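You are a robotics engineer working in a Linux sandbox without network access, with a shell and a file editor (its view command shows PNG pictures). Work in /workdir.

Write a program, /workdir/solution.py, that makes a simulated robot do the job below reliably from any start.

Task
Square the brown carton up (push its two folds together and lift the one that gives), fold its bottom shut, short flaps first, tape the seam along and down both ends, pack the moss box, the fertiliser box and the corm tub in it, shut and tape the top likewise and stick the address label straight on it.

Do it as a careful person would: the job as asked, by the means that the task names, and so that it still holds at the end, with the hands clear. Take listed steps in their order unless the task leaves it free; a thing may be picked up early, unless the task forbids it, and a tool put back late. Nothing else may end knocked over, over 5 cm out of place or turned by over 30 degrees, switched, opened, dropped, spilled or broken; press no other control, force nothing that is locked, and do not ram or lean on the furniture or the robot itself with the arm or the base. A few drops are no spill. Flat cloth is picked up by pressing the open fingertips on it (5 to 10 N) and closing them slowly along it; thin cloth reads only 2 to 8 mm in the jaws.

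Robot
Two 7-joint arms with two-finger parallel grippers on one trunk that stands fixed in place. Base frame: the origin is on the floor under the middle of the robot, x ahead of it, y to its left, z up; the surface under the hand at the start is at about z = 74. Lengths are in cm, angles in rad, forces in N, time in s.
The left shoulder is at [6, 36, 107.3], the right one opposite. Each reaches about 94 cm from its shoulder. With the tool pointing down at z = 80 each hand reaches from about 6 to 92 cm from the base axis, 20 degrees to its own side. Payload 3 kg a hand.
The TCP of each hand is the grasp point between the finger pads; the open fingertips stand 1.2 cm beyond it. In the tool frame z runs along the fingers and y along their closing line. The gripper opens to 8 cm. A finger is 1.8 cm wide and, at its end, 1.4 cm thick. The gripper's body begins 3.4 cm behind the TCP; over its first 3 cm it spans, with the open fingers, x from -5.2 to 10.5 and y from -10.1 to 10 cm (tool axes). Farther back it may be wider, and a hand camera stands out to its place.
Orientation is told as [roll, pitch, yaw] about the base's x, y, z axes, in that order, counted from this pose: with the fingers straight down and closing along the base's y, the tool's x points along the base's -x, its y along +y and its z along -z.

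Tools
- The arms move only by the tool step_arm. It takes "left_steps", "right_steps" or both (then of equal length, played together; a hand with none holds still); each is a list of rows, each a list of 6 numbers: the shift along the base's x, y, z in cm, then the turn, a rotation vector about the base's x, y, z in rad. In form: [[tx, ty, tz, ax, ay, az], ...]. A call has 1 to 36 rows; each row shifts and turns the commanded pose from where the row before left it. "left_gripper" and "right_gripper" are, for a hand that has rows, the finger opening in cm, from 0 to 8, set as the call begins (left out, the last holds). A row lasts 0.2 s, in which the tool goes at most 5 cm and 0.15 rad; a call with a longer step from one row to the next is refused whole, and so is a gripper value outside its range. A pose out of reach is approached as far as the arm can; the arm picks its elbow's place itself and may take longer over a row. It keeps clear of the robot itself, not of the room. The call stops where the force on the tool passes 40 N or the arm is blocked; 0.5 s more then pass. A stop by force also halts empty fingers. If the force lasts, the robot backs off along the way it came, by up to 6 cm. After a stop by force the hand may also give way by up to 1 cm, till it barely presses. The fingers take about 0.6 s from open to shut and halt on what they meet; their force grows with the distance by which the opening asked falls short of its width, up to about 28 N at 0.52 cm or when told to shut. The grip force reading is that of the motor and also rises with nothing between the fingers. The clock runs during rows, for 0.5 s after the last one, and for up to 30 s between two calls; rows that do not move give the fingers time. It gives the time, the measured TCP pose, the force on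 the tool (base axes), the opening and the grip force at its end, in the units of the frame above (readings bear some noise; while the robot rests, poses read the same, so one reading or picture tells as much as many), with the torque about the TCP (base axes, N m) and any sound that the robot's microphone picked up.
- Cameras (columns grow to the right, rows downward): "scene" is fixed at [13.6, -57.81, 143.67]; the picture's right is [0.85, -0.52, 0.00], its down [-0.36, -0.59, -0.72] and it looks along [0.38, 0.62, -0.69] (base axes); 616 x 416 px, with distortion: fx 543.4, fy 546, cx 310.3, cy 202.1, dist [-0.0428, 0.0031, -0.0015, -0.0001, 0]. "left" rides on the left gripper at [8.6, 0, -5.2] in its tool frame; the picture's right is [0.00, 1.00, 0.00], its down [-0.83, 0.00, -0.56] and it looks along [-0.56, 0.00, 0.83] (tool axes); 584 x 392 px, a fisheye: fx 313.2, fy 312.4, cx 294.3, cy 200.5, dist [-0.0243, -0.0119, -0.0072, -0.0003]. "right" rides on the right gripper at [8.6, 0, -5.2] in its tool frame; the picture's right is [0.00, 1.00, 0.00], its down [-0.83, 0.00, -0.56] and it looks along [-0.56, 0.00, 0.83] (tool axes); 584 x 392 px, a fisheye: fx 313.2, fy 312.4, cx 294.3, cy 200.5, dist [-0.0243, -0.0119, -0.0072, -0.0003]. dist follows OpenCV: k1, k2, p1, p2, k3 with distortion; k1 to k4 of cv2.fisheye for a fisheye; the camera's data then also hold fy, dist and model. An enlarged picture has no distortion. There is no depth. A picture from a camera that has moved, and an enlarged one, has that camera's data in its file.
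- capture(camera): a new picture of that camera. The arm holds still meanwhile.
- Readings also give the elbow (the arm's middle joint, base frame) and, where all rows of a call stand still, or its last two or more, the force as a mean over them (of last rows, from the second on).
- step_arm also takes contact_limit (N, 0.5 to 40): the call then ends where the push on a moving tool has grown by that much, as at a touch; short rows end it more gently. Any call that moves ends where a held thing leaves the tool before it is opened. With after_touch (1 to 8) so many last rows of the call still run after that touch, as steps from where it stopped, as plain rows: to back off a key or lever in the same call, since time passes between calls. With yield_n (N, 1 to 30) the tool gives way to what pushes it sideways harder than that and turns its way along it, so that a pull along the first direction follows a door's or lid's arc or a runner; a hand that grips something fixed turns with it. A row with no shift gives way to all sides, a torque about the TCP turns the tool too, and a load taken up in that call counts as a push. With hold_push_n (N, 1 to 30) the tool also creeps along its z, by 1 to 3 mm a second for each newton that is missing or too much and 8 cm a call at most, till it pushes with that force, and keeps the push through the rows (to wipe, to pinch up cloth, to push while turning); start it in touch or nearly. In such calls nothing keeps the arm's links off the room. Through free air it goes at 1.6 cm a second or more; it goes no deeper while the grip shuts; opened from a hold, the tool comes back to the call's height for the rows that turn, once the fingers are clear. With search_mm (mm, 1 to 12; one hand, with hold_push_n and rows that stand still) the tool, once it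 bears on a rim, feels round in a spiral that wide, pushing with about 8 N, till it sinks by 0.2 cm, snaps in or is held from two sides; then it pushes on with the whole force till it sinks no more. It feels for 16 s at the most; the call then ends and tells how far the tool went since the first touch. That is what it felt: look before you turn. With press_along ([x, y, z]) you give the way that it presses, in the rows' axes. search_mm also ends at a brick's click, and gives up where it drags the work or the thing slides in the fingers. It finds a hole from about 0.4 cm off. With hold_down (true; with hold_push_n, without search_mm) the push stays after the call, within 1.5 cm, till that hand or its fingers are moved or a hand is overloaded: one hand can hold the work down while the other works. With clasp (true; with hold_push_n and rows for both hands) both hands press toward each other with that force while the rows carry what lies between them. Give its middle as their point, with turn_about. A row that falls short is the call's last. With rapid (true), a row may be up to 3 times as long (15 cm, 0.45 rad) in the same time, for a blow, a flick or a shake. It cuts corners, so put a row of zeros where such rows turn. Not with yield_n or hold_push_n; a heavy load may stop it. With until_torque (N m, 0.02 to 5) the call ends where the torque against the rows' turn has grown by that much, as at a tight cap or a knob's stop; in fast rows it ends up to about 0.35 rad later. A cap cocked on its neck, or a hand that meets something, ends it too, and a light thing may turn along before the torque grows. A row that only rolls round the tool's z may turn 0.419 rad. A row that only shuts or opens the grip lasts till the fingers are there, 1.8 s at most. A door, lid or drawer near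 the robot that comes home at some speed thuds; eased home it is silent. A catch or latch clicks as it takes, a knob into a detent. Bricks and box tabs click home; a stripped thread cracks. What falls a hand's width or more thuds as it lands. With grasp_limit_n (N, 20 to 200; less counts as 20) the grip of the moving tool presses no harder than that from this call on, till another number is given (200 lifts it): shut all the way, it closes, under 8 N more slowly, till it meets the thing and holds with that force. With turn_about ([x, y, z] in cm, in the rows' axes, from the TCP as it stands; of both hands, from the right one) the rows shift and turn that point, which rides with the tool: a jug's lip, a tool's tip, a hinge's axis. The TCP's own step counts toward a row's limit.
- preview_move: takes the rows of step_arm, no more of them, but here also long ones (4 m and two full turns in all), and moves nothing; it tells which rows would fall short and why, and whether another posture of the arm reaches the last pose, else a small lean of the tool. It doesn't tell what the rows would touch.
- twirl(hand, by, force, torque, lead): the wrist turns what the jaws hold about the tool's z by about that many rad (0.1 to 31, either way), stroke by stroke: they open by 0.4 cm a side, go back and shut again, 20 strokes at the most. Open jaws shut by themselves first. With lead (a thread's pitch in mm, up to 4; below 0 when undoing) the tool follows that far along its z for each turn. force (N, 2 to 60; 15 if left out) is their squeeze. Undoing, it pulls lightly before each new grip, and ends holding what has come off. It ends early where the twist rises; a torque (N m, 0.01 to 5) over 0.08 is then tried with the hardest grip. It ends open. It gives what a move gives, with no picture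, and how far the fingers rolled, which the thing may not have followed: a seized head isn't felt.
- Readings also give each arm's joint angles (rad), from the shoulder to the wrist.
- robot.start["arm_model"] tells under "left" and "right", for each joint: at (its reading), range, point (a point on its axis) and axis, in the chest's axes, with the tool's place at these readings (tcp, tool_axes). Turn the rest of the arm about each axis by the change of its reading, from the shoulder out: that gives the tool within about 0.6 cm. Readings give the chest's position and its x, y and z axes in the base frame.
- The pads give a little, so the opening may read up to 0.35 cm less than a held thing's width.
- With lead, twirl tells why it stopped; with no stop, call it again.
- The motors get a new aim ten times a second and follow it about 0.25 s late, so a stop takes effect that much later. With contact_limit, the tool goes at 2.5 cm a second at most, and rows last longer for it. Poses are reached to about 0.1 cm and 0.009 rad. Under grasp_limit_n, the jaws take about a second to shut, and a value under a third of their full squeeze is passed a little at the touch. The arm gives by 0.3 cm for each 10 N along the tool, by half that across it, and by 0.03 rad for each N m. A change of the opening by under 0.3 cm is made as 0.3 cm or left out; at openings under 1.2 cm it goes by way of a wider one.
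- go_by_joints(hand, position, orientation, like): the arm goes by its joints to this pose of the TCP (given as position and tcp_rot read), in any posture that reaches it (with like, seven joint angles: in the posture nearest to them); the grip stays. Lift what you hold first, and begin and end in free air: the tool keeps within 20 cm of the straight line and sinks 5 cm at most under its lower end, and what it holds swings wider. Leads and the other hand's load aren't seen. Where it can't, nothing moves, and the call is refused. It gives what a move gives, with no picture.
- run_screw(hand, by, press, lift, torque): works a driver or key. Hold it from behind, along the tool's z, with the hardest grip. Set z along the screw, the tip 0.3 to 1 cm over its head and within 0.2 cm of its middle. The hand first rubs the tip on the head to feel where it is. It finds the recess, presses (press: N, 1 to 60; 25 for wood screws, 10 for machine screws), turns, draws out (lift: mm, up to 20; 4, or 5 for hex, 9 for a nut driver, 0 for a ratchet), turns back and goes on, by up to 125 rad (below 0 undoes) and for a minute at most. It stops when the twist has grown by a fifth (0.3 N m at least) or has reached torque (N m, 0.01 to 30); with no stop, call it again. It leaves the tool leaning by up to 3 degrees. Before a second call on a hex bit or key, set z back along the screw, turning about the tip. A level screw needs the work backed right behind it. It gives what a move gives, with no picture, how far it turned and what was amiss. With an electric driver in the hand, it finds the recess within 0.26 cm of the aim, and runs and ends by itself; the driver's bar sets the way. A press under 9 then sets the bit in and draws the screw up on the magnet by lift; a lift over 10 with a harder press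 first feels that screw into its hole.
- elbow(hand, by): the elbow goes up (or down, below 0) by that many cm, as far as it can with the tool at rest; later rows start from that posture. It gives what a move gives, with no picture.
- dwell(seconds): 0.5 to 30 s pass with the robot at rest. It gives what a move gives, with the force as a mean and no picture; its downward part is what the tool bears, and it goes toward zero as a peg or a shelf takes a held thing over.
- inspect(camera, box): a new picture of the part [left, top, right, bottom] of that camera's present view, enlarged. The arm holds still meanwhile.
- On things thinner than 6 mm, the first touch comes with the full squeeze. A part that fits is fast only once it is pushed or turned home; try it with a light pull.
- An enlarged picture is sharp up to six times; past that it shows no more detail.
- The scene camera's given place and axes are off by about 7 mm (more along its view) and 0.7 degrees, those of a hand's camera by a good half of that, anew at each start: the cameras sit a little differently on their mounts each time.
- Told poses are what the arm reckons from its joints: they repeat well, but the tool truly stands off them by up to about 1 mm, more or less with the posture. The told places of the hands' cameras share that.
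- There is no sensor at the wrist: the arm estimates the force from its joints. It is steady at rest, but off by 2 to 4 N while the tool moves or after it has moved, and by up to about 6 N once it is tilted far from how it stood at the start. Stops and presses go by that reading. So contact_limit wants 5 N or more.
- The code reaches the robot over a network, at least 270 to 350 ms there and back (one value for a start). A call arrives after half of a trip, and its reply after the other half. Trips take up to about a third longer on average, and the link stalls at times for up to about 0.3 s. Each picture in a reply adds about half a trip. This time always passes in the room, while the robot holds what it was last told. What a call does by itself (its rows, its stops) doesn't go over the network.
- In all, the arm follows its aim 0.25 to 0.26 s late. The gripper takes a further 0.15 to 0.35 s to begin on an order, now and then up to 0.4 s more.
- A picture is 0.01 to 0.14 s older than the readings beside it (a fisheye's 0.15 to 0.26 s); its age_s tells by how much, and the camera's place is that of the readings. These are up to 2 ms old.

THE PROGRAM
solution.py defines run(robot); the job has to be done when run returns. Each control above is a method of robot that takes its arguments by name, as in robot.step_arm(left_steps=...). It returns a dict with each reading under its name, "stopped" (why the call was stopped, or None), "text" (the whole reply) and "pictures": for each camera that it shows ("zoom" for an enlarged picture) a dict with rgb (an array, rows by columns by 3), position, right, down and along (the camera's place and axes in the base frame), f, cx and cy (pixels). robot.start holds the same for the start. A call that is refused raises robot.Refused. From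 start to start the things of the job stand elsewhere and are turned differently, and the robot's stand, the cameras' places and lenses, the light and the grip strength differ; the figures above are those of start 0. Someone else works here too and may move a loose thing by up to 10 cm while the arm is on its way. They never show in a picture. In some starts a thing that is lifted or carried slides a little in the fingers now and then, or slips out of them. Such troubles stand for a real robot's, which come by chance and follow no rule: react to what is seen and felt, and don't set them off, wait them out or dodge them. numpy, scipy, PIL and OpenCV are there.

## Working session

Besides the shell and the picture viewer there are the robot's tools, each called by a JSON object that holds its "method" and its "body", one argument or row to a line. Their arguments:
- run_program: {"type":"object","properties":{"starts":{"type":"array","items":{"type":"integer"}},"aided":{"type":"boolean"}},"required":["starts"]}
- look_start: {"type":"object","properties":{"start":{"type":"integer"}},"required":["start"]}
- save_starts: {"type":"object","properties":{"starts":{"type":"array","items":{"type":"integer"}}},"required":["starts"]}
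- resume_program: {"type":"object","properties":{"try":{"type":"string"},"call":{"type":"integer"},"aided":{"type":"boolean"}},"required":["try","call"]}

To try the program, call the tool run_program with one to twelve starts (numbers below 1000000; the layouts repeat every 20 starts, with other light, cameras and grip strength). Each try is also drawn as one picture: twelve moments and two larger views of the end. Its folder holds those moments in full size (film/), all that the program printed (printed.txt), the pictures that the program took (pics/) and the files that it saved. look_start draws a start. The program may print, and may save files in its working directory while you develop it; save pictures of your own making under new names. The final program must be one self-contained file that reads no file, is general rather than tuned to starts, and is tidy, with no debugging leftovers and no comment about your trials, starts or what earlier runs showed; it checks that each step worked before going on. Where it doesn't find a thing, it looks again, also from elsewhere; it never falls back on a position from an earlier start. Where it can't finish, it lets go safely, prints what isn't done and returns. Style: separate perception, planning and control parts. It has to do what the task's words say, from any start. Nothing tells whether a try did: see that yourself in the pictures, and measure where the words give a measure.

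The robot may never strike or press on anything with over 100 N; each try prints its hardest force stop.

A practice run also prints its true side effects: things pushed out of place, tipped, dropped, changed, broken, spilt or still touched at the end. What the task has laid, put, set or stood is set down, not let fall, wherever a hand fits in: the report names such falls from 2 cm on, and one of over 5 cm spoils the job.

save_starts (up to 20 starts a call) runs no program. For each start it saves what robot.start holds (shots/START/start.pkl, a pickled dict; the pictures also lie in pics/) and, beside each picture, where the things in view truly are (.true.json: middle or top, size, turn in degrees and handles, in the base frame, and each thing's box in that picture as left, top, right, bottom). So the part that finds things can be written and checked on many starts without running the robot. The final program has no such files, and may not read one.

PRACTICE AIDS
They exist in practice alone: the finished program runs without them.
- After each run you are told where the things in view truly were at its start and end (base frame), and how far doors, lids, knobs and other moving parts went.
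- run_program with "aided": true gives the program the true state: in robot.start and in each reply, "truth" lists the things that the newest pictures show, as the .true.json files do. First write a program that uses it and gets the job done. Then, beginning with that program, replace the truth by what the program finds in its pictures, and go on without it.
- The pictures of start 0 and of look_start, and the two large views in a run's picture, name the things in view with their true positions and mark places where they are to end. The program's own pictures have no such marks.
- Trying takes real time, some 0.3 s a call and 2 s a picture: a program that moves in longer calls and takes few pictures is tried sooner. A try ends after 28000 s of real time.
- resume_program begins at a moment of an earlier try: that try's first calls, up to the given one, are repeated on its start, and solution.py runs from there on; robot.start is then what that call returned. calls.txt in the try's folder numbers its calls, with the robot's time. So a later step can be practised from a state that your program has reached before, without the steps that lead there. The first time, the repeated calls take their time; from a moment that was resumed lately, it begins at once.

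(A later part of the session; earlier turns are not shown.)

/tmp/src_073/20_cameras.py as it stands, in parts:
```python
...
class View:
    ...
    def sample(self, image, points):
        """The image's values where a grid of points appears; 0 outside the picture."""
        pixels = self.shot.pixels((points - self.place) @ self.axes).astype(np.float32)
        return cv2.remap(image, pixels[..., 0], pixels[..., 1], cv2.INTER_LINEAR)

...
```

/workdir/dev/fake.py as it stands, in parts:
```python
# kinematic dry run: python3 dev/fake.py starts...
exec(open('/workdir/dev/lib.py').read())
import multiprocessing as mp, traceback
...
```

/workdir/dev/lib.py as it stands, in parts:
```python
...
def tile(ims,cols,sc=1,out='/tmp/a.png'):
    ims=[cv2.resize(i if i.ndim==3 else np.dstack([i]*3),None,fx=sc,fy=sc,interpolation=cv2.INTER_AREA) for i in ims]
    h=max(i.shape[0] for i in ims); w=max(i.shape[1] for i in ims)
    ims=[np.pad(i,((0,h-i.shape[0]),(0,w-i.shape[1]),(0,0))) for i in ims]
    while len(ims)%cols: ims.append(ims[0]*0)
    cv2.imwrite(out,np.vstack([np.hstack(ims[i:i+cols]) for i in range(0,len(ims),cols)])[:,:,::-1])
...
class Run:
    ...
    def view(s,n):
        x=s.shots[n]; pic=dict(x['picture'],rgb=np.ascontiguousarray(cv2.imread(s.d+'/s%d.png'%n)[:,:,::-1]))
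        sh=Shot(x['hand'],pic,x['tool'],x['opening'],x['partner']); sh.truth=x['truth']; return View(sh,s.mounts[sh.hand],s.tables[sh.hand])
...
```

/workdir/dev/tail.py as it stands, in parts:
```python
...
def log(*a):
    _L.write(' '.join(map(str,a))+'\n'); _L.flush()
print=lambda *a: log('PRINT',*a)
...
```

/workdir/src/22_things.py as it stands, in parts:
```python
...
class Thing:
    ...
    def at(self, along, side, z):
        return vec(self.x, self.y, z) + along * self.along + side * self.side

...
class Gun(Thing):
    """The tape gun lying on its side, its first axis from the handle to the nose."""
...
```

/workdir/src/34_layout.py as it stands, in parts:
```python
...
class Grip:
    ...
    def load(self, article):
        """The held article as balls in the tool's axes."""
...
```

{"method": "run_program", "body": {
  "starts": [100,102,103,104,106,107],
  "aided": true
}}

```text
start 100: the program ran to its end; ended at 1163 s after 483 calls; force stops 0; side effects: none; picture: runs/078_start100/film.png
truly, at the start (base frame, cm): brown carton middle [44.9, -3.1, 74.2], turned -95.0 degrees; moss box middle [38.7, 23.1, 76.0], turned 105.0 degrees; brown carton inside top [41.0, -2.8, 80.8], turned -95.0 degrees; fertiliser box middle [36.7, 14.6, 75.5], turned -27.0 degrees; corm tub middle [47.7, 14.8, 76.6], turned 159.0 degrees; address label middle [57.0, 14.5, 81.5], turned -89.0 degrees; brown carton back top flap middle [51.7, -16.7, 75.0], turned to 0.0 degrees (shut 90.0, open 0.0); brown carton back wall middle [43.9, -16.0, 75.0], turned to 178.0 degrees (shut 90.0, open 0.0); brown carton right top flap middle [51.1, -20.1, 74.4], turned to -0.0 degrees (shut 90.0, open 0.0); brown carton right wall middle [43.6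, -19.5, 74.4], turned to 2.0 degrees (shut 90.0, open 0.0); brown carton back bottom flap middle [36.0, -15.4, 75.0], turned to 0.0 degrees (shut 90.0, open 0.0); brown carton right bottom flap middle [36.1, -18.9, 74.4], turned to -0.0 degrees (shut 90.0, open 0.0); brown carton front top flap middle [52.8, -3.7, 74.2], turned to 0.0 degrees (shut 90.0, open 0.0); brown carton left top flap middle [52.7, -0.2, 74.8], turned to 0.0 degrees (shut 90.0, open 0.0); brown carton left wall middle [45.2, 0.4, 74.8], turned to 2.0 degrees (shut 90.0, open 0.0); brown carton front bottom flap middle [37.1, -2.4, 74.2], turned to 0.0 degrees (shut 90.0, open 0.0)
truly, at the end (base frame, cm): brown carton middle [57.5, -14.2, 78.7], turned -92.0 degrees; address label middle [47.4, -15.5, 83.5], turned 180.0 degrees; square post middle [56.7, -59.5, 83.2], turned -90.0 degrees; square post middle [63.3, -59.5, 83.2], turned -90.0 degrees; seedling pot middle [48.0, -59.5, 78.0], turned -170.0 degrees; post holder middle [60.0, -59.5, 75.4], turned -90.0 degrees; green tape gun middle [55.0, -42.2, 76.9], turned -3.0 degrees; seedling pot middle [39.5, -59.5, 78.0], turned 170.0 degrees; lamp bar middle [60.5, -79.0, 74.7], turned -90.0 degrees; lamp leaflet middle [78.9, -79.0, 87.3], turned -90.0 degrees; lamp base middle [49.5, -79.0, 75.9], turned -90.0 degrees; light module middle [34.6, -65.2, 74.9], turned 90.0 degrees; brown carton left top flap middle [51.1, -7.3, 82.9], turned to 89.9 degrees (shut 90.0, open 0.0); label feeder middle [61.0, 14.5, 77.7], turned -89.0 degrees; brown carton left wall middle [51.2, -3.9, 78.7], turned to 88.5 degrees (shut 90.0, open 0.0); pot saucer middle [37.5, -79.0, 75.7], turned -90.0 degrees
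truly, parts that move: brown carton back top flap turns from 90 (shut) to 0 (open) degrees: 0 at the start, -97.5 to 90.5 on the way, 90.3 at the end; brown carton back wall turns from 90 (shut) to 0 (open) degrees: 178 at the start, 45.2 to 178 on the way, 91.5 at the end; brown carton right top flap turns from 90 (shut) to 0 (open) degrees: -0 at the start, -0 to 99.1 on the way, 89.9 at the end; brown carton right wall turns from 90 (shut) to 0 (open) degrees: 2 at the start, 2 to 134.9 on the way, 88.5 at the end; brown carton back bottom flap turns from 90 (shut) to 0 (open) degrees: 0 at the start, 0 to 90.4 on the way, 90 at the end; brown carton right bottom flap turns from 90 (shut) to 0 (open) degrees: -0 at the start, -0 to 134.2 on the way, 89.6 at the end; brown carton front top flap turns from 90 (shut) to 0 (open) degrees: 0 at the start, -101.3 to 90.4 on the way, 90.2 at the end; brown carton left top flap turns from 90 (shut) to 0 (open) degrees: 0 at the start, -4.6 to 114.5 on the way, 89.9 at the end

start 102: the program ran to its end; ended at 177 s after 65 calls; force stops 0; side effects: none; picture: runs/078_start102/film.png
truly, at the start (base frame, cm): brown carton middle [36.2, -9.4, 74.2], turned -55.0 degrees; moss box middle [33.6, 20.3, 76.0], turned 119.0 degrees; brown carton inside top [32.9, -11.6, 80.8], turned -55.0 degrees; fertiliser box middle [39.5, 9.3, 75.5], turned -134.0 degrees; corm tub middle [29.9, 9.4, 76.6], turned -114.0 degrees; address label middle [49.5, 16.5, 81.5], turned -100.0 degrees; label feeder middle [53.5, 15.8, 77.7], turned -100.0 degrees; brown carton back top flap middle [50.0, -15.5, 75.0], turned to 0.0 degrees (shut 90.0, open 0.0); brown carton back wall middle [43.6, -20.0, 75.0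], turned to 178.0 degrees (shut 90.0, open 0.0); brown carton right bottom flap middle [39.4, -27.2, 74.4], turned to -0.0 degrees (shut 90.0, open 0.0); brown carton back bottom flap middle [37.1, -24.5, 75.0], turned to 0.0 degrees (shut 90.0, open 0.0); green tape gun middle [44.8, -42.8, 76.9], turned -15.0 degrees; brown carton front top flap middle [42.6, -4.9, 74.2], turned to 0.0 degrees (shut 90.0, open 0.0); carton leaflet middle [76.4, -2.9, 87.3], turned -95.0 degrees; brown carton left top flap middle [40.3, -2.2, 74.8], turned to 0.0 degrees (shut 90.0, open 0.0); brown carton left wall middle [34.2, -6.5, 74.8], turned to 2.0 degrees (shut 90.0, open 0.0)
truly, at the end (base frame, cm): brown carton middle [36.2, -9.4, 74.2], turned -55.0 degrees; moss box middle [33.6, 20.3, 76.0], turned 119.0 degrees; brown carton inside top [32.9, -11.6, 80.8], turned -55.0 degrees; fertiliser box middle [39.3, 9.6, 75.5], turned -127.0 degrees; corm tub middle [29.9, 9.4, 76.6], turned -114.0 degrees; address label middle [49.5, 16.5, 81.5], turned -100.0 degrees; square post middle [58.3, -59.5, 83.2], turned -90.0 degrees; square post middle [51.7, -59.5, 83.2], turned -90.0 degrees; post holder middle [55.0, -59.5, 75.4], turned -90.0 degrees; seedling pot middle [43.0, -59.5, 78.0], turned -170.0 degrees; green tape gun middle [44.8, -42.8, 76.9], turned -15.0 degrees; lamp leaflet middle [73.9, -79.0, 87.3], turned -90.0 degrees; label feeder middle [53.5, 15.8, 77.7], turned -100.0 degrees; seedling pot middle [34.5, -59.5, 78.0], turned 170.0 degrees; lamp bar middle [55.5, -79.0, 74.7], turned -90.0 degrees; lamp base middle [44.5, -79.0, 75.9], turned -90.0 degrees
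truly, parts that move: brown carton back top flap turns from 90 (shut) to 0 (open) degrees: 0 at the start, 0 to 0 on the way, 0 at the end; brown carton back wall turns from 90 (shut) to 0 (open) degrees: 178 at the start, 178 to 178 on the way, 178 at the end; brown carton right bottom flap turns from 90 (shut) to 0 (open) degrees: -0 at the start, -0 to -0 on the way, -0 at the end; brown carton back bottom flap turns from 90 (shut) to 0 (open) degrees: 0 at the start, 0 to 0 on the way, 0 at the end; brown carton front top flap turns from 90 (shut) to 0 (open) degrees: 0 at the start, 0 to 0 on the way, 0 at the end; brown carton left top flap turns from 90 (shut) to 0 (open) degrees: 0 at the start, 0 to 0 on the way, 0 at the end; brown carton left wall turns from 90 (shut) to 0 (open) degrees: 2 at the start, 2 to 2 on the way, 2 at the end; brown carton right top flap turns from 90 (shut) to 0 (open) degrees: -0 at the start, -0 to -0 on the way, -0 at the end

start 103: the program ran to its end; ended at 1165 s after 491 calls; force stops 0; side effects: none; picture: runs/078_start103/film.png
truly, at the start (base frame, cm): brown carton middle [64.2, -15.1, 74.2], turned -110.0 degrees; moss box middle [44.6, 11.0, 76.0], turned 62.0 degrees; brown carton inside top [60.5, -13.7, 80.8], turned -110.0 degrees; fertiliser box middle [57.2, 11.2, 75.5], turned -34.0 degrees; corm tub middle [51.7, 1.5, 76.6], turned 150.0 degrees; address label middle [67.3, 5.3, 81.5], turned -93.0 degrees; label feeder middle [71.3, 5.1, 77.7], turned -93.0 degrees; green tape gun middle [60.5, -46.5, 76.9], turned 7.0 degrees; brown carton back wall middle [59.7, -27.3, 75.0], turned to 178.0 degrees (shut 90.0, open 0.0); brown carton back top flap middle [67.1,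 -30.0, 75.0], turned to 0.0 degrees (shut 90.0, open 0.0); brown carton back bottom flap middle [52.3, -24.6, 75.0], turned to 0.0 degrees (shut 90.0, open 0.0); brown carton left bottom flap middle [58.4, -9.2, 74.8], turned to 0.0 degrees (shut 90.0, open 0.0); brown carton front top flap middle [71.6, -17.8, 74.2], turned to 0.0 degrees (shut 90.0, open 0.0); brown carton front bottom flap middle [56.8, -12.4, 74.2], turned to 0.0 degrees (shut 90.0, open 0.0); brown carton left wall middle [65.4, -11.8, 74.8], turned to 2.0 degrees (shut 90.0, open 0.0); brown carton left top flap middle [72.5, -14.4, 74.8], turned to 0.0 degrees (shut 90.0, open 0.0)
truly, at the end (base frame, cm): brown carton middle [57.9, -18.2, 78.7], turned -93.0 degrees; address label middle [48.0, -19.4, 83.5], turned 177.0 degrees; square post middle [66.7, -69.5, 83.2], turned -90.0 degrees; square post middle [73.3, -69.5, 83.2], turned -90.0 degrees; seedling pot middle [58.0, -69.5, 78.0], turned -170.0 degrees; green tape gun middle [60.5, -46.3, 76.9], turned 7.0 degrees; seedling pot middle [49.5, -69.5, 78.0], turned 170.0 degrees; post holder middle [70.0, -69.5, 75.4], turned -90.0 degrees; light module middle [44.6, -75.2, 74.9], turned 90.0 degrees; brown carton right top flap middle [50.7, -24.9, 82.9], turned to 89.9 degrees (shut 90.0, open 0.0); brown carton right wall middle [50.6, -28.2, 78.7], turned to 88.1 degrees (shut 90.0, open 0.0); brown carton left top flap middle [51.7, -11.2, 82.9], turned to 89.9 degrees (shut 90.0, open 0.0); brown carton left wall middle [51.8, -7.9, 78.7], turned to 88.1 degrees (shut 90.0, open 0.0); brown carton back top flap middle [47.8, -18.1, 83.3], turned to 90.3 degrees (shut 90.0, open 0.0)
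truly, parts that move: brown carton back wall turns from 90 (shut) to 0 (open) degrees: 178 at the start, 45 to 178 on the way, 91.9 at the end; brown carton back top flap turns from 90 (shut) to 0 (open) degrees: 0 at the start, -97.9 to 90.4 on the way, 90.3 at the end; brown carton back bottom flap turns from 90 (shut) to 0 (open) degrees: 0 at the start, -1.7 to 90.4 on the way, 90 at the end; brown carton left bottom flap turns from 90 (shut) to 0 (open) degrees: 0 at the start, -4.5 to 134.1 on the way, 89.6 at the end; brown carton front top flap turns from 90 (shut) to 0 (open) degrees: 0 at the start, -100 to 90.4 on the way, 90.2 at the end; brown carton front bottom flap turns from 90 (shut) to 0 (open) degrees: 0 at the start, -0.4 to 90.4 on the way, 90 at the end; brown carton left wall turns from 90 (shut) to 0 (open) degrees: 2 at the start, 2 to 135 on the way, 88.1 at the end; brown carton left top flap turns from 90 (shut) to 0 (open) degrees: 0 at the start, -4.4 to 113.9 on the way, 89.9 at the end

start 104: the program ran to its end; ended at 1498 s after 622 calls; force stops 0; side effects: none; picture: runs/078_start104/film.png
truly, at the start (base frame, cm): brown carton middle [46.9, -16.6, 74.2], turned -93.0 degrees; moss box middle [41.5, 11.4, 76.0], turned -105.0 degrees; brown carton inside top [42.9, -16.3, 80.8], turned -93.0 degrees; fertiliser box middle [43.0, 2.5, 75.5], turned -102.0 degrees; corm tub middle [34.5, -0.7, 76.6], turned 114.0 degrees; address label middle [54.9, 8.0, 81.5], turned -92.0 degrees; label feeder middle [58.9, 7.8, 77.7], turned -92.0 degrees; brown carton back top flap middle [54.0, -30.0, 75.0], turned to 0.0 degrees (shut 90.0, open 0.0); brown carton back wall middle [46.1, -29.5, 75.0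], turned to 178.0 degrees (shut 90.0, open 0.0); brown carton front top flap middle [54.8, -17.1, 74.2], turned to 0.0 degrees (shut 90.0, open 0.0); brown carton left top flap middle [54.6, -13.5, 74.8], turned to 0.0 degrees (shut 90.0, open 0.0); green tape gun middle [49.6, -46.6, 76.9], turned 4.0 degrees; brown carton back bottom flap middle [38.2, -29.1, 75.0], turned to 0.0 degrees (shut 90.0, open 0.0); brown carton left wall middle [47.1, -13.1, 74.8], turned to 2.0 degrees (shut 90.0, open 0.0); brown carton front bottom flap middle [39.0, -16.1, 74.2], turned to 0.0 degrees (shut 90.0, open 0.0); carton leaflet middle [80.8, -17.7, 87.3], turned -86.0 degrees
truly, at the end (base frame, cm): brown carton middle [57.9, -16.7, 78.7], turned -92.0 degrees; address label middle [48.1, -17.0, 83.5], turned 179.0 degrees; square post middle [56.7, -69.5, 83.2], turned -90.0 degrees; square post middle [63.3, -69.5, 83.2], turned -90.0 degrees; green tape gun middle [49.7, -46.4, 76.9], turned 4.0 degrees; seedling pot middle [48.0, -69.5, 78.0], turned -170.0 degrees; post holder middle [60.0, -69.5, 75.4], turned -90.0 degrees; seedling pot middle [39.5, -69.5, 78.0], turned 170.0 degrees; label feeder middle [58.9, 7.8, 77.7], turned -92.0 degrees; brown carton left top flap middle [51.6, -9.9, 82.9], turned to 89.9 degrees (shut 90.0, open 0.0); brown carton right top flap middle [50.8, -23.6, 82.9], turned to 89.9 degrees (shut 90.0, open 0.0); brown carton right wall middle [50.8, -26.9, 78.7], turned to 87.6 degrees (shut 90.0, open 0.0); brown carton left wall middle [51.5, -6.6, 78.7], turned to 87.6 degrees (shut 90.0, open 0.0); light module middle [34.6, -75.2, 74.9], turned 90.0 degrees; brown carton back top flap middle [47.8, -16.9, 83.3], turned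 to 90.3 degrees (shut 90.0, open 0.0)
truly, parts that move: brown carton back top flap turns from 90 (shut) to 0 (open) degrees: 0 at the start, -98.9 to 90.4 on the way, 90.3 at the end; brown carton back wall turns from 90 (shut) to 0 (open) degrees: 178 at the start, 45.1 to 178 on the way, 92.4 at the end; brown carton front top flap turns from 90 (shut) to 0 (open) degrees: 0 at the start, -99.7 to 90.4 on the way, 90.2 at the end; brown carton left top flap turns from 90 (shut) to 0 (open) degrees: 0 at the start, -4.4 to 113.5 on the way, 89.9 at the end; brown carton back bottom flap turns from 90 (shut) to 0 (open) degrees: 0 at the start, -0.8 to 90.4 on the way, 90 at the end; brown carton left wall turns from 90 (shut) to 0 (open) degrees: 2 at the start, 2 to 134.9 on the way, 87.6 at the end; brown carton front bottom flap turns from 90 (shut) to 0 (open) degrees: 0 at the start, -0.1 to 90.4 on the way, 90 at the end; brown carton left bottom flap turns from 90 (shut) to 0 (open) degrees: 0 at the start, -4.4 to 133.8 on the way, 89.6 at the end

start 106: the program ran to its end; ended at 1257 s after 536 calls; force stops 0; side effects: none; picture: runs/078_start106/film.png
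truly, at the start (base frame, cm): brown carton middle [42.4, -9.9, 74.2], turned -106.0 degrees; moss box middle [34.3, 8.1, 76.0], turned 59.0 degrees; brown carton inside top [38.6, -8.8, 80.8], turned -106.0 degrees; fertiliser box middle [36.2, 17.6, 75.5], turned 103.0 degrees; corm tub middle [47.9, 5.8, 76.6], turned -69.0 degrees; address label middle [56.6, 8.3, 81.5], turned -100.0 degrees; label feeder middle [60.5, 7.6, 77.7], turned -100.0 degrees; carton leaflet middle [82.4, -12.1, 87.3], turned -100.0 degrees; brown carton back top flap middle [46.5, -24.5, 75.0], turned to 0.0 degrees (shut 90.0, open 0.0); brown carton front top flap middle [50.0, -12.0, 74.2], turned to 0.0 degrees (shut 90.0, open 0.0); brown carton left top flap middle [50.6, -8.5, 74.8], turned to 0.0 degrees (shut 90.0, open 0.0); brown carton right top flap middle [45.2, -27.8, 74.4], turned to -0.0 degrees (shut 90.0, open 0.0); green tape gun middle [49.0, -45.1, 76.9], turned 5.0 degrees; brown carton back wall middle [38.9, -22.4, 75.0], turned to 178.0 degrees (shut 90.0, open 0.0); brown carton left wall middle [43.4, -6.5, 74.8], turned to 2.0 degrees (shut 90.0, open 0.0); brown carton right wall middle [38.0, -25.8, 74.4], turned to 2.0 degrees (shut 90.0, open 0.0)
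truly, at the end (base frame, cm): brown carton middle [56.3, -18.3, 78.7], turned -97.0 degrees; address label middle [46.6, -17.6, 83.5], turned 173.0 degrees; square post middle [56.7, -64.5, 83.2], turned -90.0 degrees; square post middle [63.3, -64.5, 83.2], turned -90.0 degrees; seedling pot middle [48.0, -64.5, 78.0], turned -170.0 degrees; green tape gun middle [49.3, -45.2, 76.9], turned 6.0 degrees; post holder middle [60.0, -64.5, 75.4], turned -90.0 degrees; seedling pot middle [39.5, -64.5, 78.0], turned 170.0 degrees; brown carton left top flap middle [50.6, -10.8, 82.9], turned to 90.0 degrees (shut 90.0, open 0.0); light module middle [34.6, -70.2, 74.9], turned 90.0 degrees; label feeder middle [60.5, 7.6, 77.7], turned -100.0 degrees; brown carton right top flap middle [48.7, -24.4, 82.9], turned to 90.0 degrees (shut 90.0, open 0.0); brown carton right wall middle [48.4, -27.7, 78.7], turned to 88.5 degrees (shut 90.0, open 0.0); brown carton left wall middle [50.9, -7.5, 78.7], turned to 88.5 degrees (shut 90.0, open 0.0); lamp bar middle [60.5, -84.0, 74.7], turned -90.0 degrees; lamp leaflet middle [78.9, -84.0, 87.3], turned -90.0 degrees
truly, parts that move: brown carton back top flap turns from 90 (shut) to 0 (open) degrees: 0 at the start, -97.6 to 90.4 on the way, 90.3 at the end; brown carton front top flap turns from 90 (shut) to 0 (open) degrees: 0 at the start, -101.1 to 90.4 on the way, 90.2 at the end; brown carton left top flap turns from 90 (shut) to 0 (open) degrees: 0 at the start, -4.5 to 113.4 on the way, 90 at the end; brown carton right top flap turns from 90 (shut) to 0 (open) degrees: -0 at the start, -0 to 99.3 on the way, 90 at the end; brown carton back wall turns from 90 (shut) to 0 (open) degrees: 178 at the start, 45.3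 to 178 on the way, 91.5 at the end; brown carton left wall turns from 90 (shut) to 0 (open) degrees: 2 at the start, 2 to 134.7 on the way, 88.5 at the end; brown carton right wall turns from 90 (shut) to 0 (open) degrees: 2 at the start, 2 to 134.7 on the way, 88.5 at the end; brown carton right bottom flap turns from 90 (shut) to 0 (open) degrees: -0 at the start, -0 to 134.4 on the way, 89.6 at the end

start 107: the program ran to its end; ended at 698 s after 305 calls; force stops 0; side effects: none; picture: runs/078_start107/film.png
truly, at the start (base frame, cm): brown carton middle [55.2, -8.5, 74.2], turned -73.0 degrees; moss box middle [51.0, 20.8, 76.0], turned -87.0 degrees; brown carton inside top [51.4, -9.7, 80.8], turned -73.0 degrees; fertiliser box middle [61.6, 10.1, 75.5], turned -97.0 degrees; corm tub middle [54.1, 10.5, 76.6], turned 101.0 degrees; address label middle [67.7, 13.8, 81.5], turned -92.0 degrees; brown carton right wall middle [60.1, -24.3, 74.4], turned to 2.0 degrees (shut 90.0, open 0.0); brown carton back wall middle [59.0, -20.9, 75.0], turned to 178.0 degrees (shut 90.0, open 0.0); brown carton right top flap middle [67.2, -22.1, 74.4], turned to -0.0 degrees (shut 90.0, open 0.0); green tape gun middle [64.8, -40.6, 76.9], turned -14.0 degrees; brown carton back top flap middle [66.6, -18.6, 75.0], turned to 0.0 degrees (shut 90.0, open 0.0); brown carton right bottom flap middle [52.9, -26.5, 74.4], turned to -0.0 degrees (shut 90.0, open 0.0); brown carton back bottom flap middle [51.5, -23.3, 75.0], turned to 0.0 degrees (shut 90.0, open 0.0); brown carton front top flap middle [62.7, -6.2, 74.2], turned to 0.0 degrees (shut 90.0, open 0.0); brown carton front bottom flap middle [47.6, -10.9, 74.2], turned to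 0.0 degrees (shut 90.0, open 0.0); brown carton left wall middle [54.1, -5.2, 74.8], turned to 2.0 degrees (shut 90.0, open 0.0)
truly, at the end (base frame, cm): brown carton middle [47.3, -13.7, 85.1], turned -88.0 degrees; moss box middle [51.0, 20.8, 76.0], turned -87.0 degrees; brown carton inside top [53.9, -13.4, 89.1], turned -88.0 degrees; fertiliser box middle [61.6, 10.1, 75.5], turned -97.0 degrees; corm tub middle [59.9, 17.9, 76.6], turned 101.0 degrees; address label middle [67.7, 13.8, 81.5], turned -92.0 degrees; square post middle [71.7, -59.5, 83.2], turned -90.0 degrees; seedling pot middle [54.5, -59.5, 78.0], turned 170.0 degrees; seedling pot middle [63.0, -59.5, 78.0], turned -170.0 degrees; square post middle [78.3, -59.5, 83.2], turned -90.0 degrees; light module middle [49.6, -65.2, 74.9], turned 90.0 degrees; green tape gun middle [60.7, -40.8, 76.9], turned -53.0 degrees; post holder middle [75.0, -59.5, 75.4], turned -90.0 degrees; brown carton left bottom flap middle [53.6, -6.7, 89.4], turned to 87.8 degrees (shut 90.0, open 0.0); brown carton left wall middle [53.6, -3.4, 85.1], turned to 88.5 degrees (shut 90.0, open 0.0); pot saucer middle [52.5, -79.0, 75.7], turned -90.0 degrees
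truly, parts that move: brown carton right wall turns from 90 (shut) to 0 (open) degrees: 2 at the start, 2 to 135 on the way, 88.5 at the end; brown carton back wall turns from 90 (shut) to 0 (open) degrees: 178 at the start, 45 to 178 on the way, 91.5 at the end; brown carton right top flap turns from 90 (shut) to 0 (open) degrees: -0 at the start, -0 to -0 on the way, -0 at the end; brown carton back top flap turns from 90 (shut) to 0 (open) degrees: 0 at the start, -0.9 to 3.5 on the way, -0.4 at the end; brown carton right bottom flap turns from 90 (shut) to 0 (open) degrees: -0 at the start, -0 to 133.7 on the way, 87.8 at the end; brown carton back bottom flap turns from 90 (shut) to 0 (open) degrees: 0 at the start, -0.6 to 90.4 on the way, 53 at the end; brown carton front top flap turns from 90 (shut) to 0 (open) degrees: 0 at the start, 0 to 15.1 on the way, 8.2 at the end; brown carton front bottom flap turns from 90 (shut) to 0 (open) degrees: 0 at the start, -0.1 to 90.4 on the way, 53 at the end
```

```bash
cd /workdir; ./sm 078 | grep -v MOVED
```

```text
== 078_start100
  PLACES ['(49.5 -13.9 -91.0)', '(40.5 -13.9 -91.0)', '(51.0 -13.9 -91.0)', '(43.5 -13.9 -86.0)']
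  TAPE down 4.2 6.8 off 0.1 -0.2 []
  TAPE down 5.8 8.0 off 0.1 -0.1 []
PRINT The job is done.
== 078_start102
T: make room: a move was stopped: stopped in row 3 (left hand): the held thing left the tool; the commanded pose is now the measured one.
T: make room: the fertiliser box is not in the jaws.
PRINT Not done: make room; square the carton; stand it bottom up; fold the bottom's short flaps; fold the bottom's long flaps; tape the bottom; lay the carton down; stand
== 078_start103
  PLACES ['(51.0 -17.9 -91.0)', '(48.0 -13.4 -91.0)', '(51.0 -17.9 -91.0)', '(46.5 -19.4 -86.0)']
  TAPE down 4.2 6.2 off -0.2 -0.1 []
  TAPE down 6.0 8.0 off -0.1 -0.1 []
PRINT The job is done.
== 078_start104
  PLACES ['(49.5 -18.0 -91.0)', '(40.5 -16.5 -81.0)', '(51.0 -18.0 -91.0)', '(42.0 -18.0 -86.0)']
  TAPE down 4.2 6.2 off -0.1 0.0 []
  TAPE down 5.0 4.8 off 0.1 -0.2 ['the right end']
T: tape the top: there is no tape on the right end.
  TAPE down 4.2 5.0 off 0.1 0.0 ['the right end']
  TAPE down 6.5 8.0 off -0.1 0.0 []
PRINT The job is done.
== 078_start106
T: make room: a move was stopped: stopped in row 3 (left hand): the held thing left the tool; the commanded pose is now the measured one.
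  PLACES ['(49.5 -16.6 -91.0)', '(43.5 -10.6 -76.0)', '(49.5 -16.6 -96.0)', '(42.0 -16.6 -86.0)']
  TAPE down 4.5 6.0 off 0.0 -0.1 []
  TAPE down 5.8 8.0 off 0.1 0.0 []
PRINT The job is done.
== 078_start107
  PLACES ['(54.0 -13.4 -91.0)', '(51.0 -13.4 -91.0)', '(54.0 -13.4 -91.0)', '(51.0 -14.9 -91.0)']
T: tape the bottom: a move was stopped: stopped (right hand): the held thing left the tool; the commanded pose is now the measured one.
  TAPE down 0.0 0.0 off 9.0 9.0 ['the left end', 'the right end', 'the seam']
T: tape the bottom: no way found for the right arm.
  TAPE down 0.0 0.0 off 9.0 9.0 ['the left end', 'the right end', 'the seam']
T: tape the bottom: no way found for the right arm.
  TAPE down 0.0 0.0 off 9.0 9.0 ['the left end', 'the right end', 'the seam']
T: tape the bottom: no way found for the right arm.
PRINT Not done: tape the bottom; lay the carton down; stand it upright; spread the top's long flaps; pack the moss box; pack the fertiliser box; pack the corm tub; fold t
```

```bash
cd /workdir && sed -n '/STEP 1 /,$p' runs/078_start102/log.txt | grep -v "capt" | cut -c1-150 | sed 's/ q(.*)//' | head -70
```

```text
STEP 1 make room call 21 t=33
  #22 go_b park:36 R(56.5 -57.3 107.8) F(1 1 1) o8.00
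  #23 go_b travel:28 L(39.5 9.3 85.9) F(2 0 0) o8.00
  FIT Article fert (39.6 9.4 45.3) v1 ERR 0.13 -0.00 -0.7 | z75.5 tilt0
  #25 step close_in:116 L(39.6 9.4 80.9) F(1 1 -2) o6.40
  #26 step close_in:117 L(39.5 9.4 76.9) F(2 -1 -1) o6.40
  #27 step take:128 L(39.5 9.4 76.9) F(2 -1 -1) o3.90
  #28 step take:134 L(39.5 9.4 78.9) F(1 -0 -1) o3.90
  #29 step take:135 L(39.5 9.4 85.9) F(2 -1 -2) o2.30 STOP stopped in row 3 (left hand): the held thing left the tool; the comman
PRINT Trouble while trying to make room: a move was stopped: stopped in row 3 (left hand): the held thing left the tool; the commanded pose is now the
  #30 step get_clear:601 L(39.5 9.4 89.3) F(1 -1 -1) o0.08
  #31 step get_clear:601 L(39.6 9.4 98.3) F(1 0 -1) o0.08
  #32 step get_clear:601 L(39.6 9.4 108.4) F(1 -0 -2) o0.08
  #33 step free_left_hand:592 L(39.5 9.4 108.3) F(1 -1 -2) o8.00
  #34 go_b look_for_article:85 L(29.4 13.1 103.2) F(2 -1 -0) o8.00
  FIT Article fert (39.3 9.4 46.2) v1 ERR -0.07 0.27 1.2 | z75.5 tilt0
STEP 1 make room call 35 t=80
  #36 go_b travel:28 L(39.3 9.5 86.9) F(2 1 -2) o8.00
  FIT Article fert (39.4 9.4 45.9) v1 ERR -0.02 0.11 0.9 | z75.5 tilt0
  #38 step close_in:116 L(39.4 9.3 81.9) F(2 -1 -0) o5.62
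  #39 step close_in:117 L(39.4 9.4 77.9) F(2 -1 -2) o5.34
  #40 step take:128 L(39.3 9.4 77.9) F(2 0 -2) o3.86
  #41 step take:130 L(39.3 9.4 77.9) F(2 0 -2) o5.34
PRINT Trouble while trying to make room: the fertiliser box is not in the jaws.
  #42 step get_clear:601 L(39.4 9.4 81.3) F(1 -1 -3) o5.34
  #43 step get_clear:601 L(39.4 9.3 90.4) F(1 0 -3) o5.34
  #44 step get_clear:601 L(39.3 9.3 100.5) F(2 -1 -3) o5.34
STEP 1 make room call 44 t=111
  #45 go_b travel:28 L(39.4 9.4 86.9) F(2 -3 -1) o5.34
  FIT Article fert (39.2 9.3 52.2) v1 ERR -0.22 0.10 6.2 | z75.5 tilt0
  #47 step close_in:116 L(39.2 9.3 81.9) F(1 -2 -2) o5.34
  #48 step close_in:117 L(39.1 9.3 77.8) F(1 -0 -2) o5.34
  #49 step take:128 L(39.1 9.3 77.8) F(2 -0 -2) o3.86
  #50 step take:130 L(39.1 9.3 77.8) F(2 -0 -2) o5.34
PRINT Trouble while trying to make room: the fertiliser box is not in the jaws.
  #51 step get_clear:601 L(39.2 9.3 81.4) F(2 -0 -2) o5.34
  #52 step get_clear:601 L(39.1 9.3 90.4) F(2 -1 -2) o5.34
  #53 step get_clear:601 L(39.1 9.3 100.4) F(1 -0 -4) o5.34
STEP 1 make room call 53 t=140
  #54 go_b travel:28 L(39.2 9.3 87.0) F(1 -0 -1) o5.34
  FIT Article fert (39.1 9.4 57.2) v1 ERR -0.28 0.12 5.2 | z75.5 tilt0
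  #56 step close_in:116 L(39.1 9.4 81.9) F(3 -2 -1) o5.34
  #57 step close_in:117 L(39.1 9.4 77.9) F(2 -1 -0) o5.34
  #58 step take:128 L(39.1 9.4 77.8) F(2 -1 -1) o3.98
  #59 step take:130 L(39.1 9.4 77.8) F(2 -1 -1) o5.38
PRINT Trouble while trying to make room: the fertiliser box is not in the jaws.
  #60 step get_clear:601 L(39.1 9.5 81.3) F(1 -0 -1) o5.38
  #61 step get_clear:601 L(39.1 9.5 90.3) F(2 0 -1) o5.38
  #62 step get_clear:601 L(39.1 9.5 100.3) F(1 -1 -0) o5.38
  #63 go_b park:36 L(38.0 18.3 112.0) F(1 -1 -1) o5.38
  #64 step leave:637 L(38.0 18.3 112.0) F(1 -1 -1) o8.00
  #65 step leave:637 R(56.5 -57.3 107.8) F(1 -1 1) o8.00
PRINT Not done: make room; square the carton; stand it bottom up; fold the bottom's short flaps; fold the bottom's long flaps; tape the bottom; lay th
END
```

```bash
cd /workdir && sed -n '/STEP 6 /,$p' runs/078_start107/log.txt | grep -v "capt\|park\|views_round" | cut -c1-150 | sed 's/ q(.*)//' | head -42; grep -B8 -A12 "held thing" runs/078_start106/log.txt | grep -v "capt\|park" | cut -c1-150 | sed 's/ q(.*)//' | head -24
```

```text
STEP 6 tape the bottom call 158 t=374
  #159 go_b take_gun:418 R(57.0 -41.1 97.6) F(0 -1 -0) o4.96
  FIT Gun  (64.8 -40.6 -15.0) v1 ERR 0.01 0.01 -1.0 | z76.9 tilt0
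  #161 go_b travel:28 R(60.3 -41.1 85.9) F(-1 -2 -1) o4.96
  FIT Gun  (64.8 -40.6 -14.2) v1 ERR 0.05 -0.01 -0.2 | z76.9 tilt0
  #163 step take_gun:429 R(60.3 -41.1 79.9) F(-1 1 1) o4.45
  #164 step take_gun:430 R(60.3 -41.2 76.8) F(0 -2 0) o4.45
  #165 step take_gun:432 R(60.3 -41.2 76.8) F(0 -1 0) o2.18
  #166 step take_gun:438 R(60.3 -41.2 79.8) F(-0 -0 -5) o2.18
  #167 step take_gun:439 R(60.3 -41.2 85.8) F(-1 0 -8) o2.18
  #168 go_b travel:28 R(60.3 -41.2 97.8) F(-2 -1 -2) o0.00: the held thing left the tool; t
PRINT Trouble while trying to tape the bottom: a move was stopped: stopped (right hand): the held thing left the tool; the commanded pose is now the m
  #169 step get_clear:601 R(59.6 -40.9 101.1) F(-2 -2 -2) o0.00
  #170 step get_clear:601 R(58.7 -40.8 109.9) F(-1 -1 -2) o0.00
  FIT Carton  (54.4 -13.5 -87.2 2.4 90.0 90.0 90.0 90.0) v4 ERR -0.09 0.11 -0.1 | z85.1 w88 T?,0,7,1 B88,88,53,47
STEP 6 tape the bottom call 181 t=424
  TAPE down 0.0 0.0 off 9.0 9.0 ['the left end', 'the right end', 'the seam']
  #182 go_b take_gun:418 R(51.0 -41.3 97.7) F(-0 -2 -2) o0.00
  MOVED green tape gun (64.8 -40.6 76.9) -> (61.3 -42.4 76.9)
  FIT Gun  (61.3 -42.4 -23.6) v1 ERR -0.03 -0.02 -0.6 | z76.9 tilt0
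  #184 go_b travel:28 R(56.7 -42.2 91.9) F(-0 -1 -1) o0.00
  #185 go_b travel:28 R(56.8 -42.3 86.0) F(-1 -0 -1) o0.00
  FIT Gun  (61.4 -42.4 -23.6) v1 ERR 0.06 0.02 -0.6 | z76.9 tilt0
  #187 step take_gun:429 R(56.8 -42.3 79.9) F(-2 -1 -1) o4.54
  #188 step take_gun:430 R(56.7 -42.3 76.8) F(-1 -1 -0) o4.54
  #189 step take_gun:432 R(56.7 -42.3 76.8) F(-1 -2 -1) o2.21
  #190 step take_gun:438 R(56.7 -42.2 79.9) F(-0 -2 -7) o2.18
  #191 step take_gun:439 R(56.6 -42.3 85.8) F(0 -2 -6) o2.18
  #192 go_b travel:28 R(54.8 -37.8 91.5) F(-1 -1 -6) o2.18
  #193 go_b travel:28 R(56.7 -42.1 105.8) F(-2 1 -6) o2.18
  #194 go_b travel:28 R(52.1 -49.4 112.0) F(-1 -1 -6) o2.18
  #195 go_b travel:28 L(57.1 9.0 99.1) F(-1 -0 0) o5.02
  #196 go_b travel:28 L(60.4 -0.2 96.2) F(-2 0 0) o5.02
  #197 go_b travel:28 L(54.3 -18.7 100.3) F(0 1 0) o5.02
  #198 step hold_shut:410 L(54.3 -18.7 96.3) F(-1 -1 2) o8.00
  #199 step hold_shut:411 L(54.3 -18.8 92.3) F(0 1 9) o8.00
  #200 step hold_shut:412 L(54.3 -18.9 91.2) F(-0 0 18) o8.00
PRINT Trouble while trying to tape the bottom: no way found for the right arm.
  #201 go_b travel:28 R(51.0 -52.5 123.2) F(-2 -1 -4) o2.18
  #202 go_b travel:28 R(61.6 -47.3 105.2) F(-1 -1 -4) o2.18
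  #203 go_b travel:28 R(60.3 -41.2 85.9) F(-1 0 -4) o2.18
  #204 step put_gun_back:444 R(60.2 -41.1 78.5) F(-1 -1 -5) o2.18
STEP 1 make room call 21 t=32
  #23 go_b travel:28 L(34.2 7.9 86.9) F(-0 1 0) o8.00
  FIT Article moss (34.4 8.0 -30.9) v1 ERR 0.16 -0.07 0.1 | z76.0 tilt0
  #25 step close_in:116 L(34.4 8.0 81.9) F(1 -1 0) o6.90
  #26 step close_in:117 L(34.5 8.0 77.8) F(2 2 1) o6.90
  #27 step take:128 L(34.5 8.0 77.8) F(2 2 1) o4.20
  #28 step take:134 L(34.4 8.0 79.9) F(-0 1 -1) o3.28 STOP stopped in row 3 (left hand): the held thing left the tool; the comman
PRINT Trouble while trying to make room: a move was stopped: stopped in row 3 (left hand): the held thing left the tool; the commanded pose is now the
  #29 step get_clear:601 L(34.3 8.0 83.4) F(2 -0 0) o0.00
  #30 step get_clear:601 L(34.4 7.9 92.4) F(-0 -0 -1) o0.00
  #31 step get_clear:601 L(34.4 8.0 102.4) F(1 0 0) o0.00
  #32 step free_left_hand:592 L(34.4 8.0 102.4) F(1 0 0) o8.00
  #33 go_b look_for_article:85 L(24.1 11.6 103.2) F(1 0 -0) o8.00
  FIT Article moss (34.4 8.2 -30.6) v1 ERR 0.07 -0.10 0.4 | z76.0 tilt0
STEP 1 make room call 34 t=77
  #35 go_b travel:28 L(47.8 5.6 88.0) F(-0 1 0) o8.00
  FIT Article corm (47.9 5.7 0.0) v1 ERR 0.01 -0.09 69.0 | z76.6 tilt0
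  #37 step close_in:116 L(47.8 5.7 83.1) F(1 -0 -0) o7.50
```

```bash
cd /workdir && sed -n '/#204 /,$p' runs/078_start107/log.txt | grep -E "gun|Gun|PRINT|STOP" | grep -v capt | cut -c1-130 | sed 's/ q(.*)//' | head -50; sed -n '/STEP 15 /,$p' runs/078_start104/log.txt | grep -E "hold_shut|_tape|FIT|TAPE" | grep -v "go_b\|capt" | sed 's/ o[0-9.]* */ /; s/ step / /' | cut -c1-130 | sed -n '1,33p'
```

```text
  #204 step put_gun_back:444 R(60.2 -41.1 78.5) F(-1 -1 -5) o2.18
  #205 step put_gun_back:445 R(60.3 -41.1 77.0) F(-4 -2 -2) o2.18
  #206 step put_gun_back:446 R(60.2 -41.1 77.0) F(-2 -1 -1) o4.48
  #207 step put_gun_back:449 R(60.3 -41.2 86.0) F(-0 0 -1) o4.48
  #229 go_b take_gun:418 R(57.0 -41.1 97.7) F(-1 -1 2) o4.48
  MOVED green tape gun (61.3 -42.4 76.9) -> (64.8 -40.5 76.9)
  FIT Gun  (64.8 -40.4 -15.0) v1 ERR -0.01 0.11 0.0 | z76.9 tilt0
  FIT Gun  (64.8 -40.5 -15.0) v1 ERR -0.02 0.04 0.0 | z76.9 tilt0
  #233 step take_gun:429 R(60.3 -41.0 79.9) F(-1 -0 -1) o4.48
  #234 step take_gun:430 R(60.3 -41.0 76.8) F(-1 -1 -1) o4.48
  #235 step take_gun:432 R(60.3 -41.0 76.8) F(-3 -4 1) o2.18
  #236 step take_gun:438 R(60.3 -40.9 79.8) F(0 -2 -5) o2.18
  #237 step take_gun:439 R(60.3 -40.9 85.8) F(-1 -4 -6) o2.18
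PRINT Trouble while trying to tape the bottom: no way found for the right arm.
  #247 step put_gun_back:444 R(60.3 -41.1 78.3) F(-2 -0 -4) o2.18
  #248 step put_gun_back:445 R(60.3 -41.1 76.9) F(-2 -0 -1) o2.18
  #249 step put_gun_back:446 R(60.2 -41.1 76.8) F(-2 -1 1) o4.48
  #250 step put_gun_back:449 R(60.2 -41.1 85.9) F(-2 -2 -2) o4.48
  #272 go_b take_gun:418 R(57.0 -41.2 97.7) F(-2 -1 1) o4.48
  FIT Gun  (64.7 -40.5 -15.4) v1 ERR -0.12 0.01 -0.4 | z76.9 tilt0
  FIT Gun  (64.8 -40.6 -15.4) v1 ERR 0.00 -0.09 -0.4 | z76.9 tilt0
  #276 step take_gun:429 R(60.2 -41.0 79.8) F(-2 0 0) o4.48
  #277 step take_gun:430 R(60.2 -41.0 76.8) F(-1 -1 1) o4.48
  #278 step take_gun:432 R(60.2 -40.9 76.8) F(-2 -2 1) o2.18
  #279 step take_gun:438 R(60.2 -41.0 79.8) F(-2 0 -4) o2.18
  #280 step take_gun:439 R(60.2 -41.0 85.9) F(-1 -1 -5) o2.18
PRINT Trouble while trying to tape the bottom: no way found for the right arm.
  #294 go_b travel:28 R(60.6 -41.2 86.4) F(-2 -2 -0) o0.00: the held th
PRINT Not done: tape the bottom; lay the carton down; stand it upright; spread the top's long flaps; pack the moss box; pack the f
  FIT Gun  (49.8 -46.3 4.3) v1 ERR 0.00 0.04 0.3 | z76.9 tilt0
  FIT Gun  (50.0 -46.2 4.3) v1 ERR 0.19 0.06 0.3 | z76.9 tilt0
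  #459 hold_shut:410 L(50.5 -23.9 89.9) F(0 1 3) 
  #460 hold_shut:411 L(50.6 -23.9 85.8) F(1 2 10) 
  #461 hold_shut:412 L(50.6 -24.0 84.9) F(-1 2 20) 
  #465 start_tape:471 R(52.2 -4.5 98.4) F(0 1 -3) 
  #466 anchor_tape:458 R(52.1 -6.3 98.3) F(2 1 -2) 
  #467 anchor_tape:460 R(52.0 -7.8 101.0) F(1 5 -5) rip, rip
  #468 start_tape:474 R(51.9 -9.9 103.2) F(1 3 8) rip
  #469 start_tape:481 R(51.7 -12.4 103.2) F(-0 4 10) rip
  #470 end_tape:495 L(50.5 -23.9 86.9) F(1 0 3) 
  #471 end_tape:496 L(43.1 -13.8 88.9) F(-0 0 2) 
  #472 end_tape:497 R(50.7 -26.8 103.3) F(0 4 10) rip, rip, rip, rip
  #473 end_tape:498 L(46.7 -14.0 87.0) F(0 0 2) 
  #474 end_tape:499 L(46.7 -14.1 84.8) F(2 1 19) 
  #475 end_tape:500 R(50.0 -37.1 101.1) F(1 -0 2) rip
  #476 end_tape:500 R(49.4 -45.0 94.6) F(-1 -8 9) 
  #477 end_tape:500 R(49.3 -46.0 92.9) F(1 -6 8) 
  #478 finish_tape:486 R(49.3 -46.0 92.4) F(1 -7 9) 
  #479 finish_tape:488 R(49.3 -45.7 88.5) F(0 -10 10) 
  #480 finish_tape:486 R(49.4 -45.6 92.1) F(1 2 -3) 
  #481 finish_tape:488 R(49.4 -44.8 88.2) F(0 2 1) 
  #482 finish_tape:486 R(49.3 -45.7 92.2) F(1 3 -3) 
  #483 finish_tape:488 R(49.4 -44.4 88.2) F(1 2 -1) 
  #484 end_tape:504 R(49.5 -42.9 92.1) F(1 2 -3) 
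  #485 end_tape:504 R(49.7 -40.5 94.2) F(1 1 -3) 
  #486 end_tape:504 R(49.8 -38.5 95.4) F(1 1 -3) 
  #487 end_tape:504 R(49.9 -37.0 96.1) F(1 1 -3) 
  #488 end_tape:504 R(50.0 -35.9 96.5) F(1 2 -4) 
  #489 end_tape:504 R(50.0 -34.6 97.0) F(0 -1 -3) 
  #490 end_tape:507 R(49.8 -40.1 107.5) F(3 4 -3) snap
  #491 end_tape:508 L(45.1 -13.9 94.9) F(2 -2 3) 
  FIT Carton  (51.4 -16.8 -91.8 0.0 90.0 90.0 90.0 90.0) v4 ERR -0.06 0.22 -0.1 | z78.7 w88 T90,90,90,90 B90,?,90,90
```

```bash
cd /workdir && cat > /tmp/q.py <<'E'
exec(open('/workdir/dev/lib.py').read())
R=Run('078_start104')
f=[f for f in R.fits if f['guesses'][0][0]=='Gun']
v=R.view(f[-2]['ns'][0]); v2=R.view(f[-1]['ns'][0])
t=[x for x in v.shot.truth if x['name']=='green tape gun'][0]; g=Gun(*t['centre'][:2],t['yaw'])
ims=[]
for w in (v,v2):
  for z in (79.3,):
    us=np.arange(4,19,0.03); vs=np.arange(6,-9,-0.03)
    P=g.at(0,0,z)+us[None,:,None]*g.along+vs[:,None,None]*g.side
    im=w.sample(w.shot.picture['rgb'].astype(np.float32),P).astype(np.uint8).copy()
    for u in range(4,19,2): cv2.putText(im,str(u),(int((u-4)/.03),495),0,.4,(255,0,0)); cv2.line(im,(int((u-4)/.03),470),(int((u-4)/.03),480),(255,0,0))
    for u in range(-8,6,2): cv2.putText(im,str(u),(480,int((6-u)/.03)),0,.4,(255,0,0))
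    ims.append(im)
tile(ims,2)
for s in (100,103,104,106):
    print(s,[' '.join(l.split()[4:]).split(') F')[1].split(' o')[0]+('*' if 'rip' in l else '') for l in open(f'/workdir/runs/078_start{s}/log.txt') if ('end_tape:500' in l or 'finish_tape' in l or 'start_tape:471' in l or 'end_tape:497' in l) and 'step' in l])
E
python3 /tmp/q.py; python3 -c "
import json;print(json.load(open('/workdir/runs/078_start104/pics/'+sorted(f for f in __import__('os').listdir('/workdir/runs/078_start104/pics') if 'scene' in f and f.endswith('json') and 'true' not in f)[0]))['position'])"
```

```text
100 ['(2 4 -6)', '(2 6 7)*', '(4 2 -5)', '(3 -1 -5)*', '(3 2 -6)', '(3 -1 -7)', '(4 -2 -5)*', '(2 4 -7)', '(3 6 8)*', '(3 1 -3)', '(2 -1 -5)*', '(3 -2 -5)', '(4 -2 -4)', '(2 -4 -4)*']
103 ['(-3 -1 -4)', '(-4 0 10)*', '(-3 -4 -2)', '(-2 -6 -3)*', '(-2 -5 -3)', '(-2 -6 -4)', '(-2 -8 -3)*', '(-3 -2 -3)', '(-1 0 11)*', '(-2 -6 1)*', '(-2 -7 -4)*', '(-3 -5 -5)', '(-2 -7 -4)', '(-2 -9 -4)*']
104 ['(1 2 -3)', '(1 3 10)*', '(2 -0 2)', '(1 -2 -2)*', '(0 -1 -3)', '(1 -3 -3)', '(1 -4 0)*', '(0 1 -3)', '(0 4 10)*', '(1 -0 2)*', '(-1 -8 9)', '(1 -6 8)', '(1 -7 9)', '(0 -10 10)', '(1 2 -3)', '(0 2 1)', '(1 3 -3)', '(1 2 -1)', '(1 2 1)', '(1 4 13)*', '(3 -0 2)', '(2 -2 -1)*', '(1 -2 -2)', '(2 -3 1)', '(1 -7 -1)*']
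106 ['(0 -0 -4)', '(1 2 8)*', '(-0 2 -5)', '(1 -2 -6)*', '(1 -1 -4)', '(0 -2 -6)', '(2 -3 -4)*', '(-1 0 -5)', '(0 3 5)*', '(-0 1 -5)', '(-2 -5 -0)', '(-1 -5 -3)*', '(-0 -4 -6)', '(0 -4 -6)*']
[29.85, -3.15, 170.76]
```

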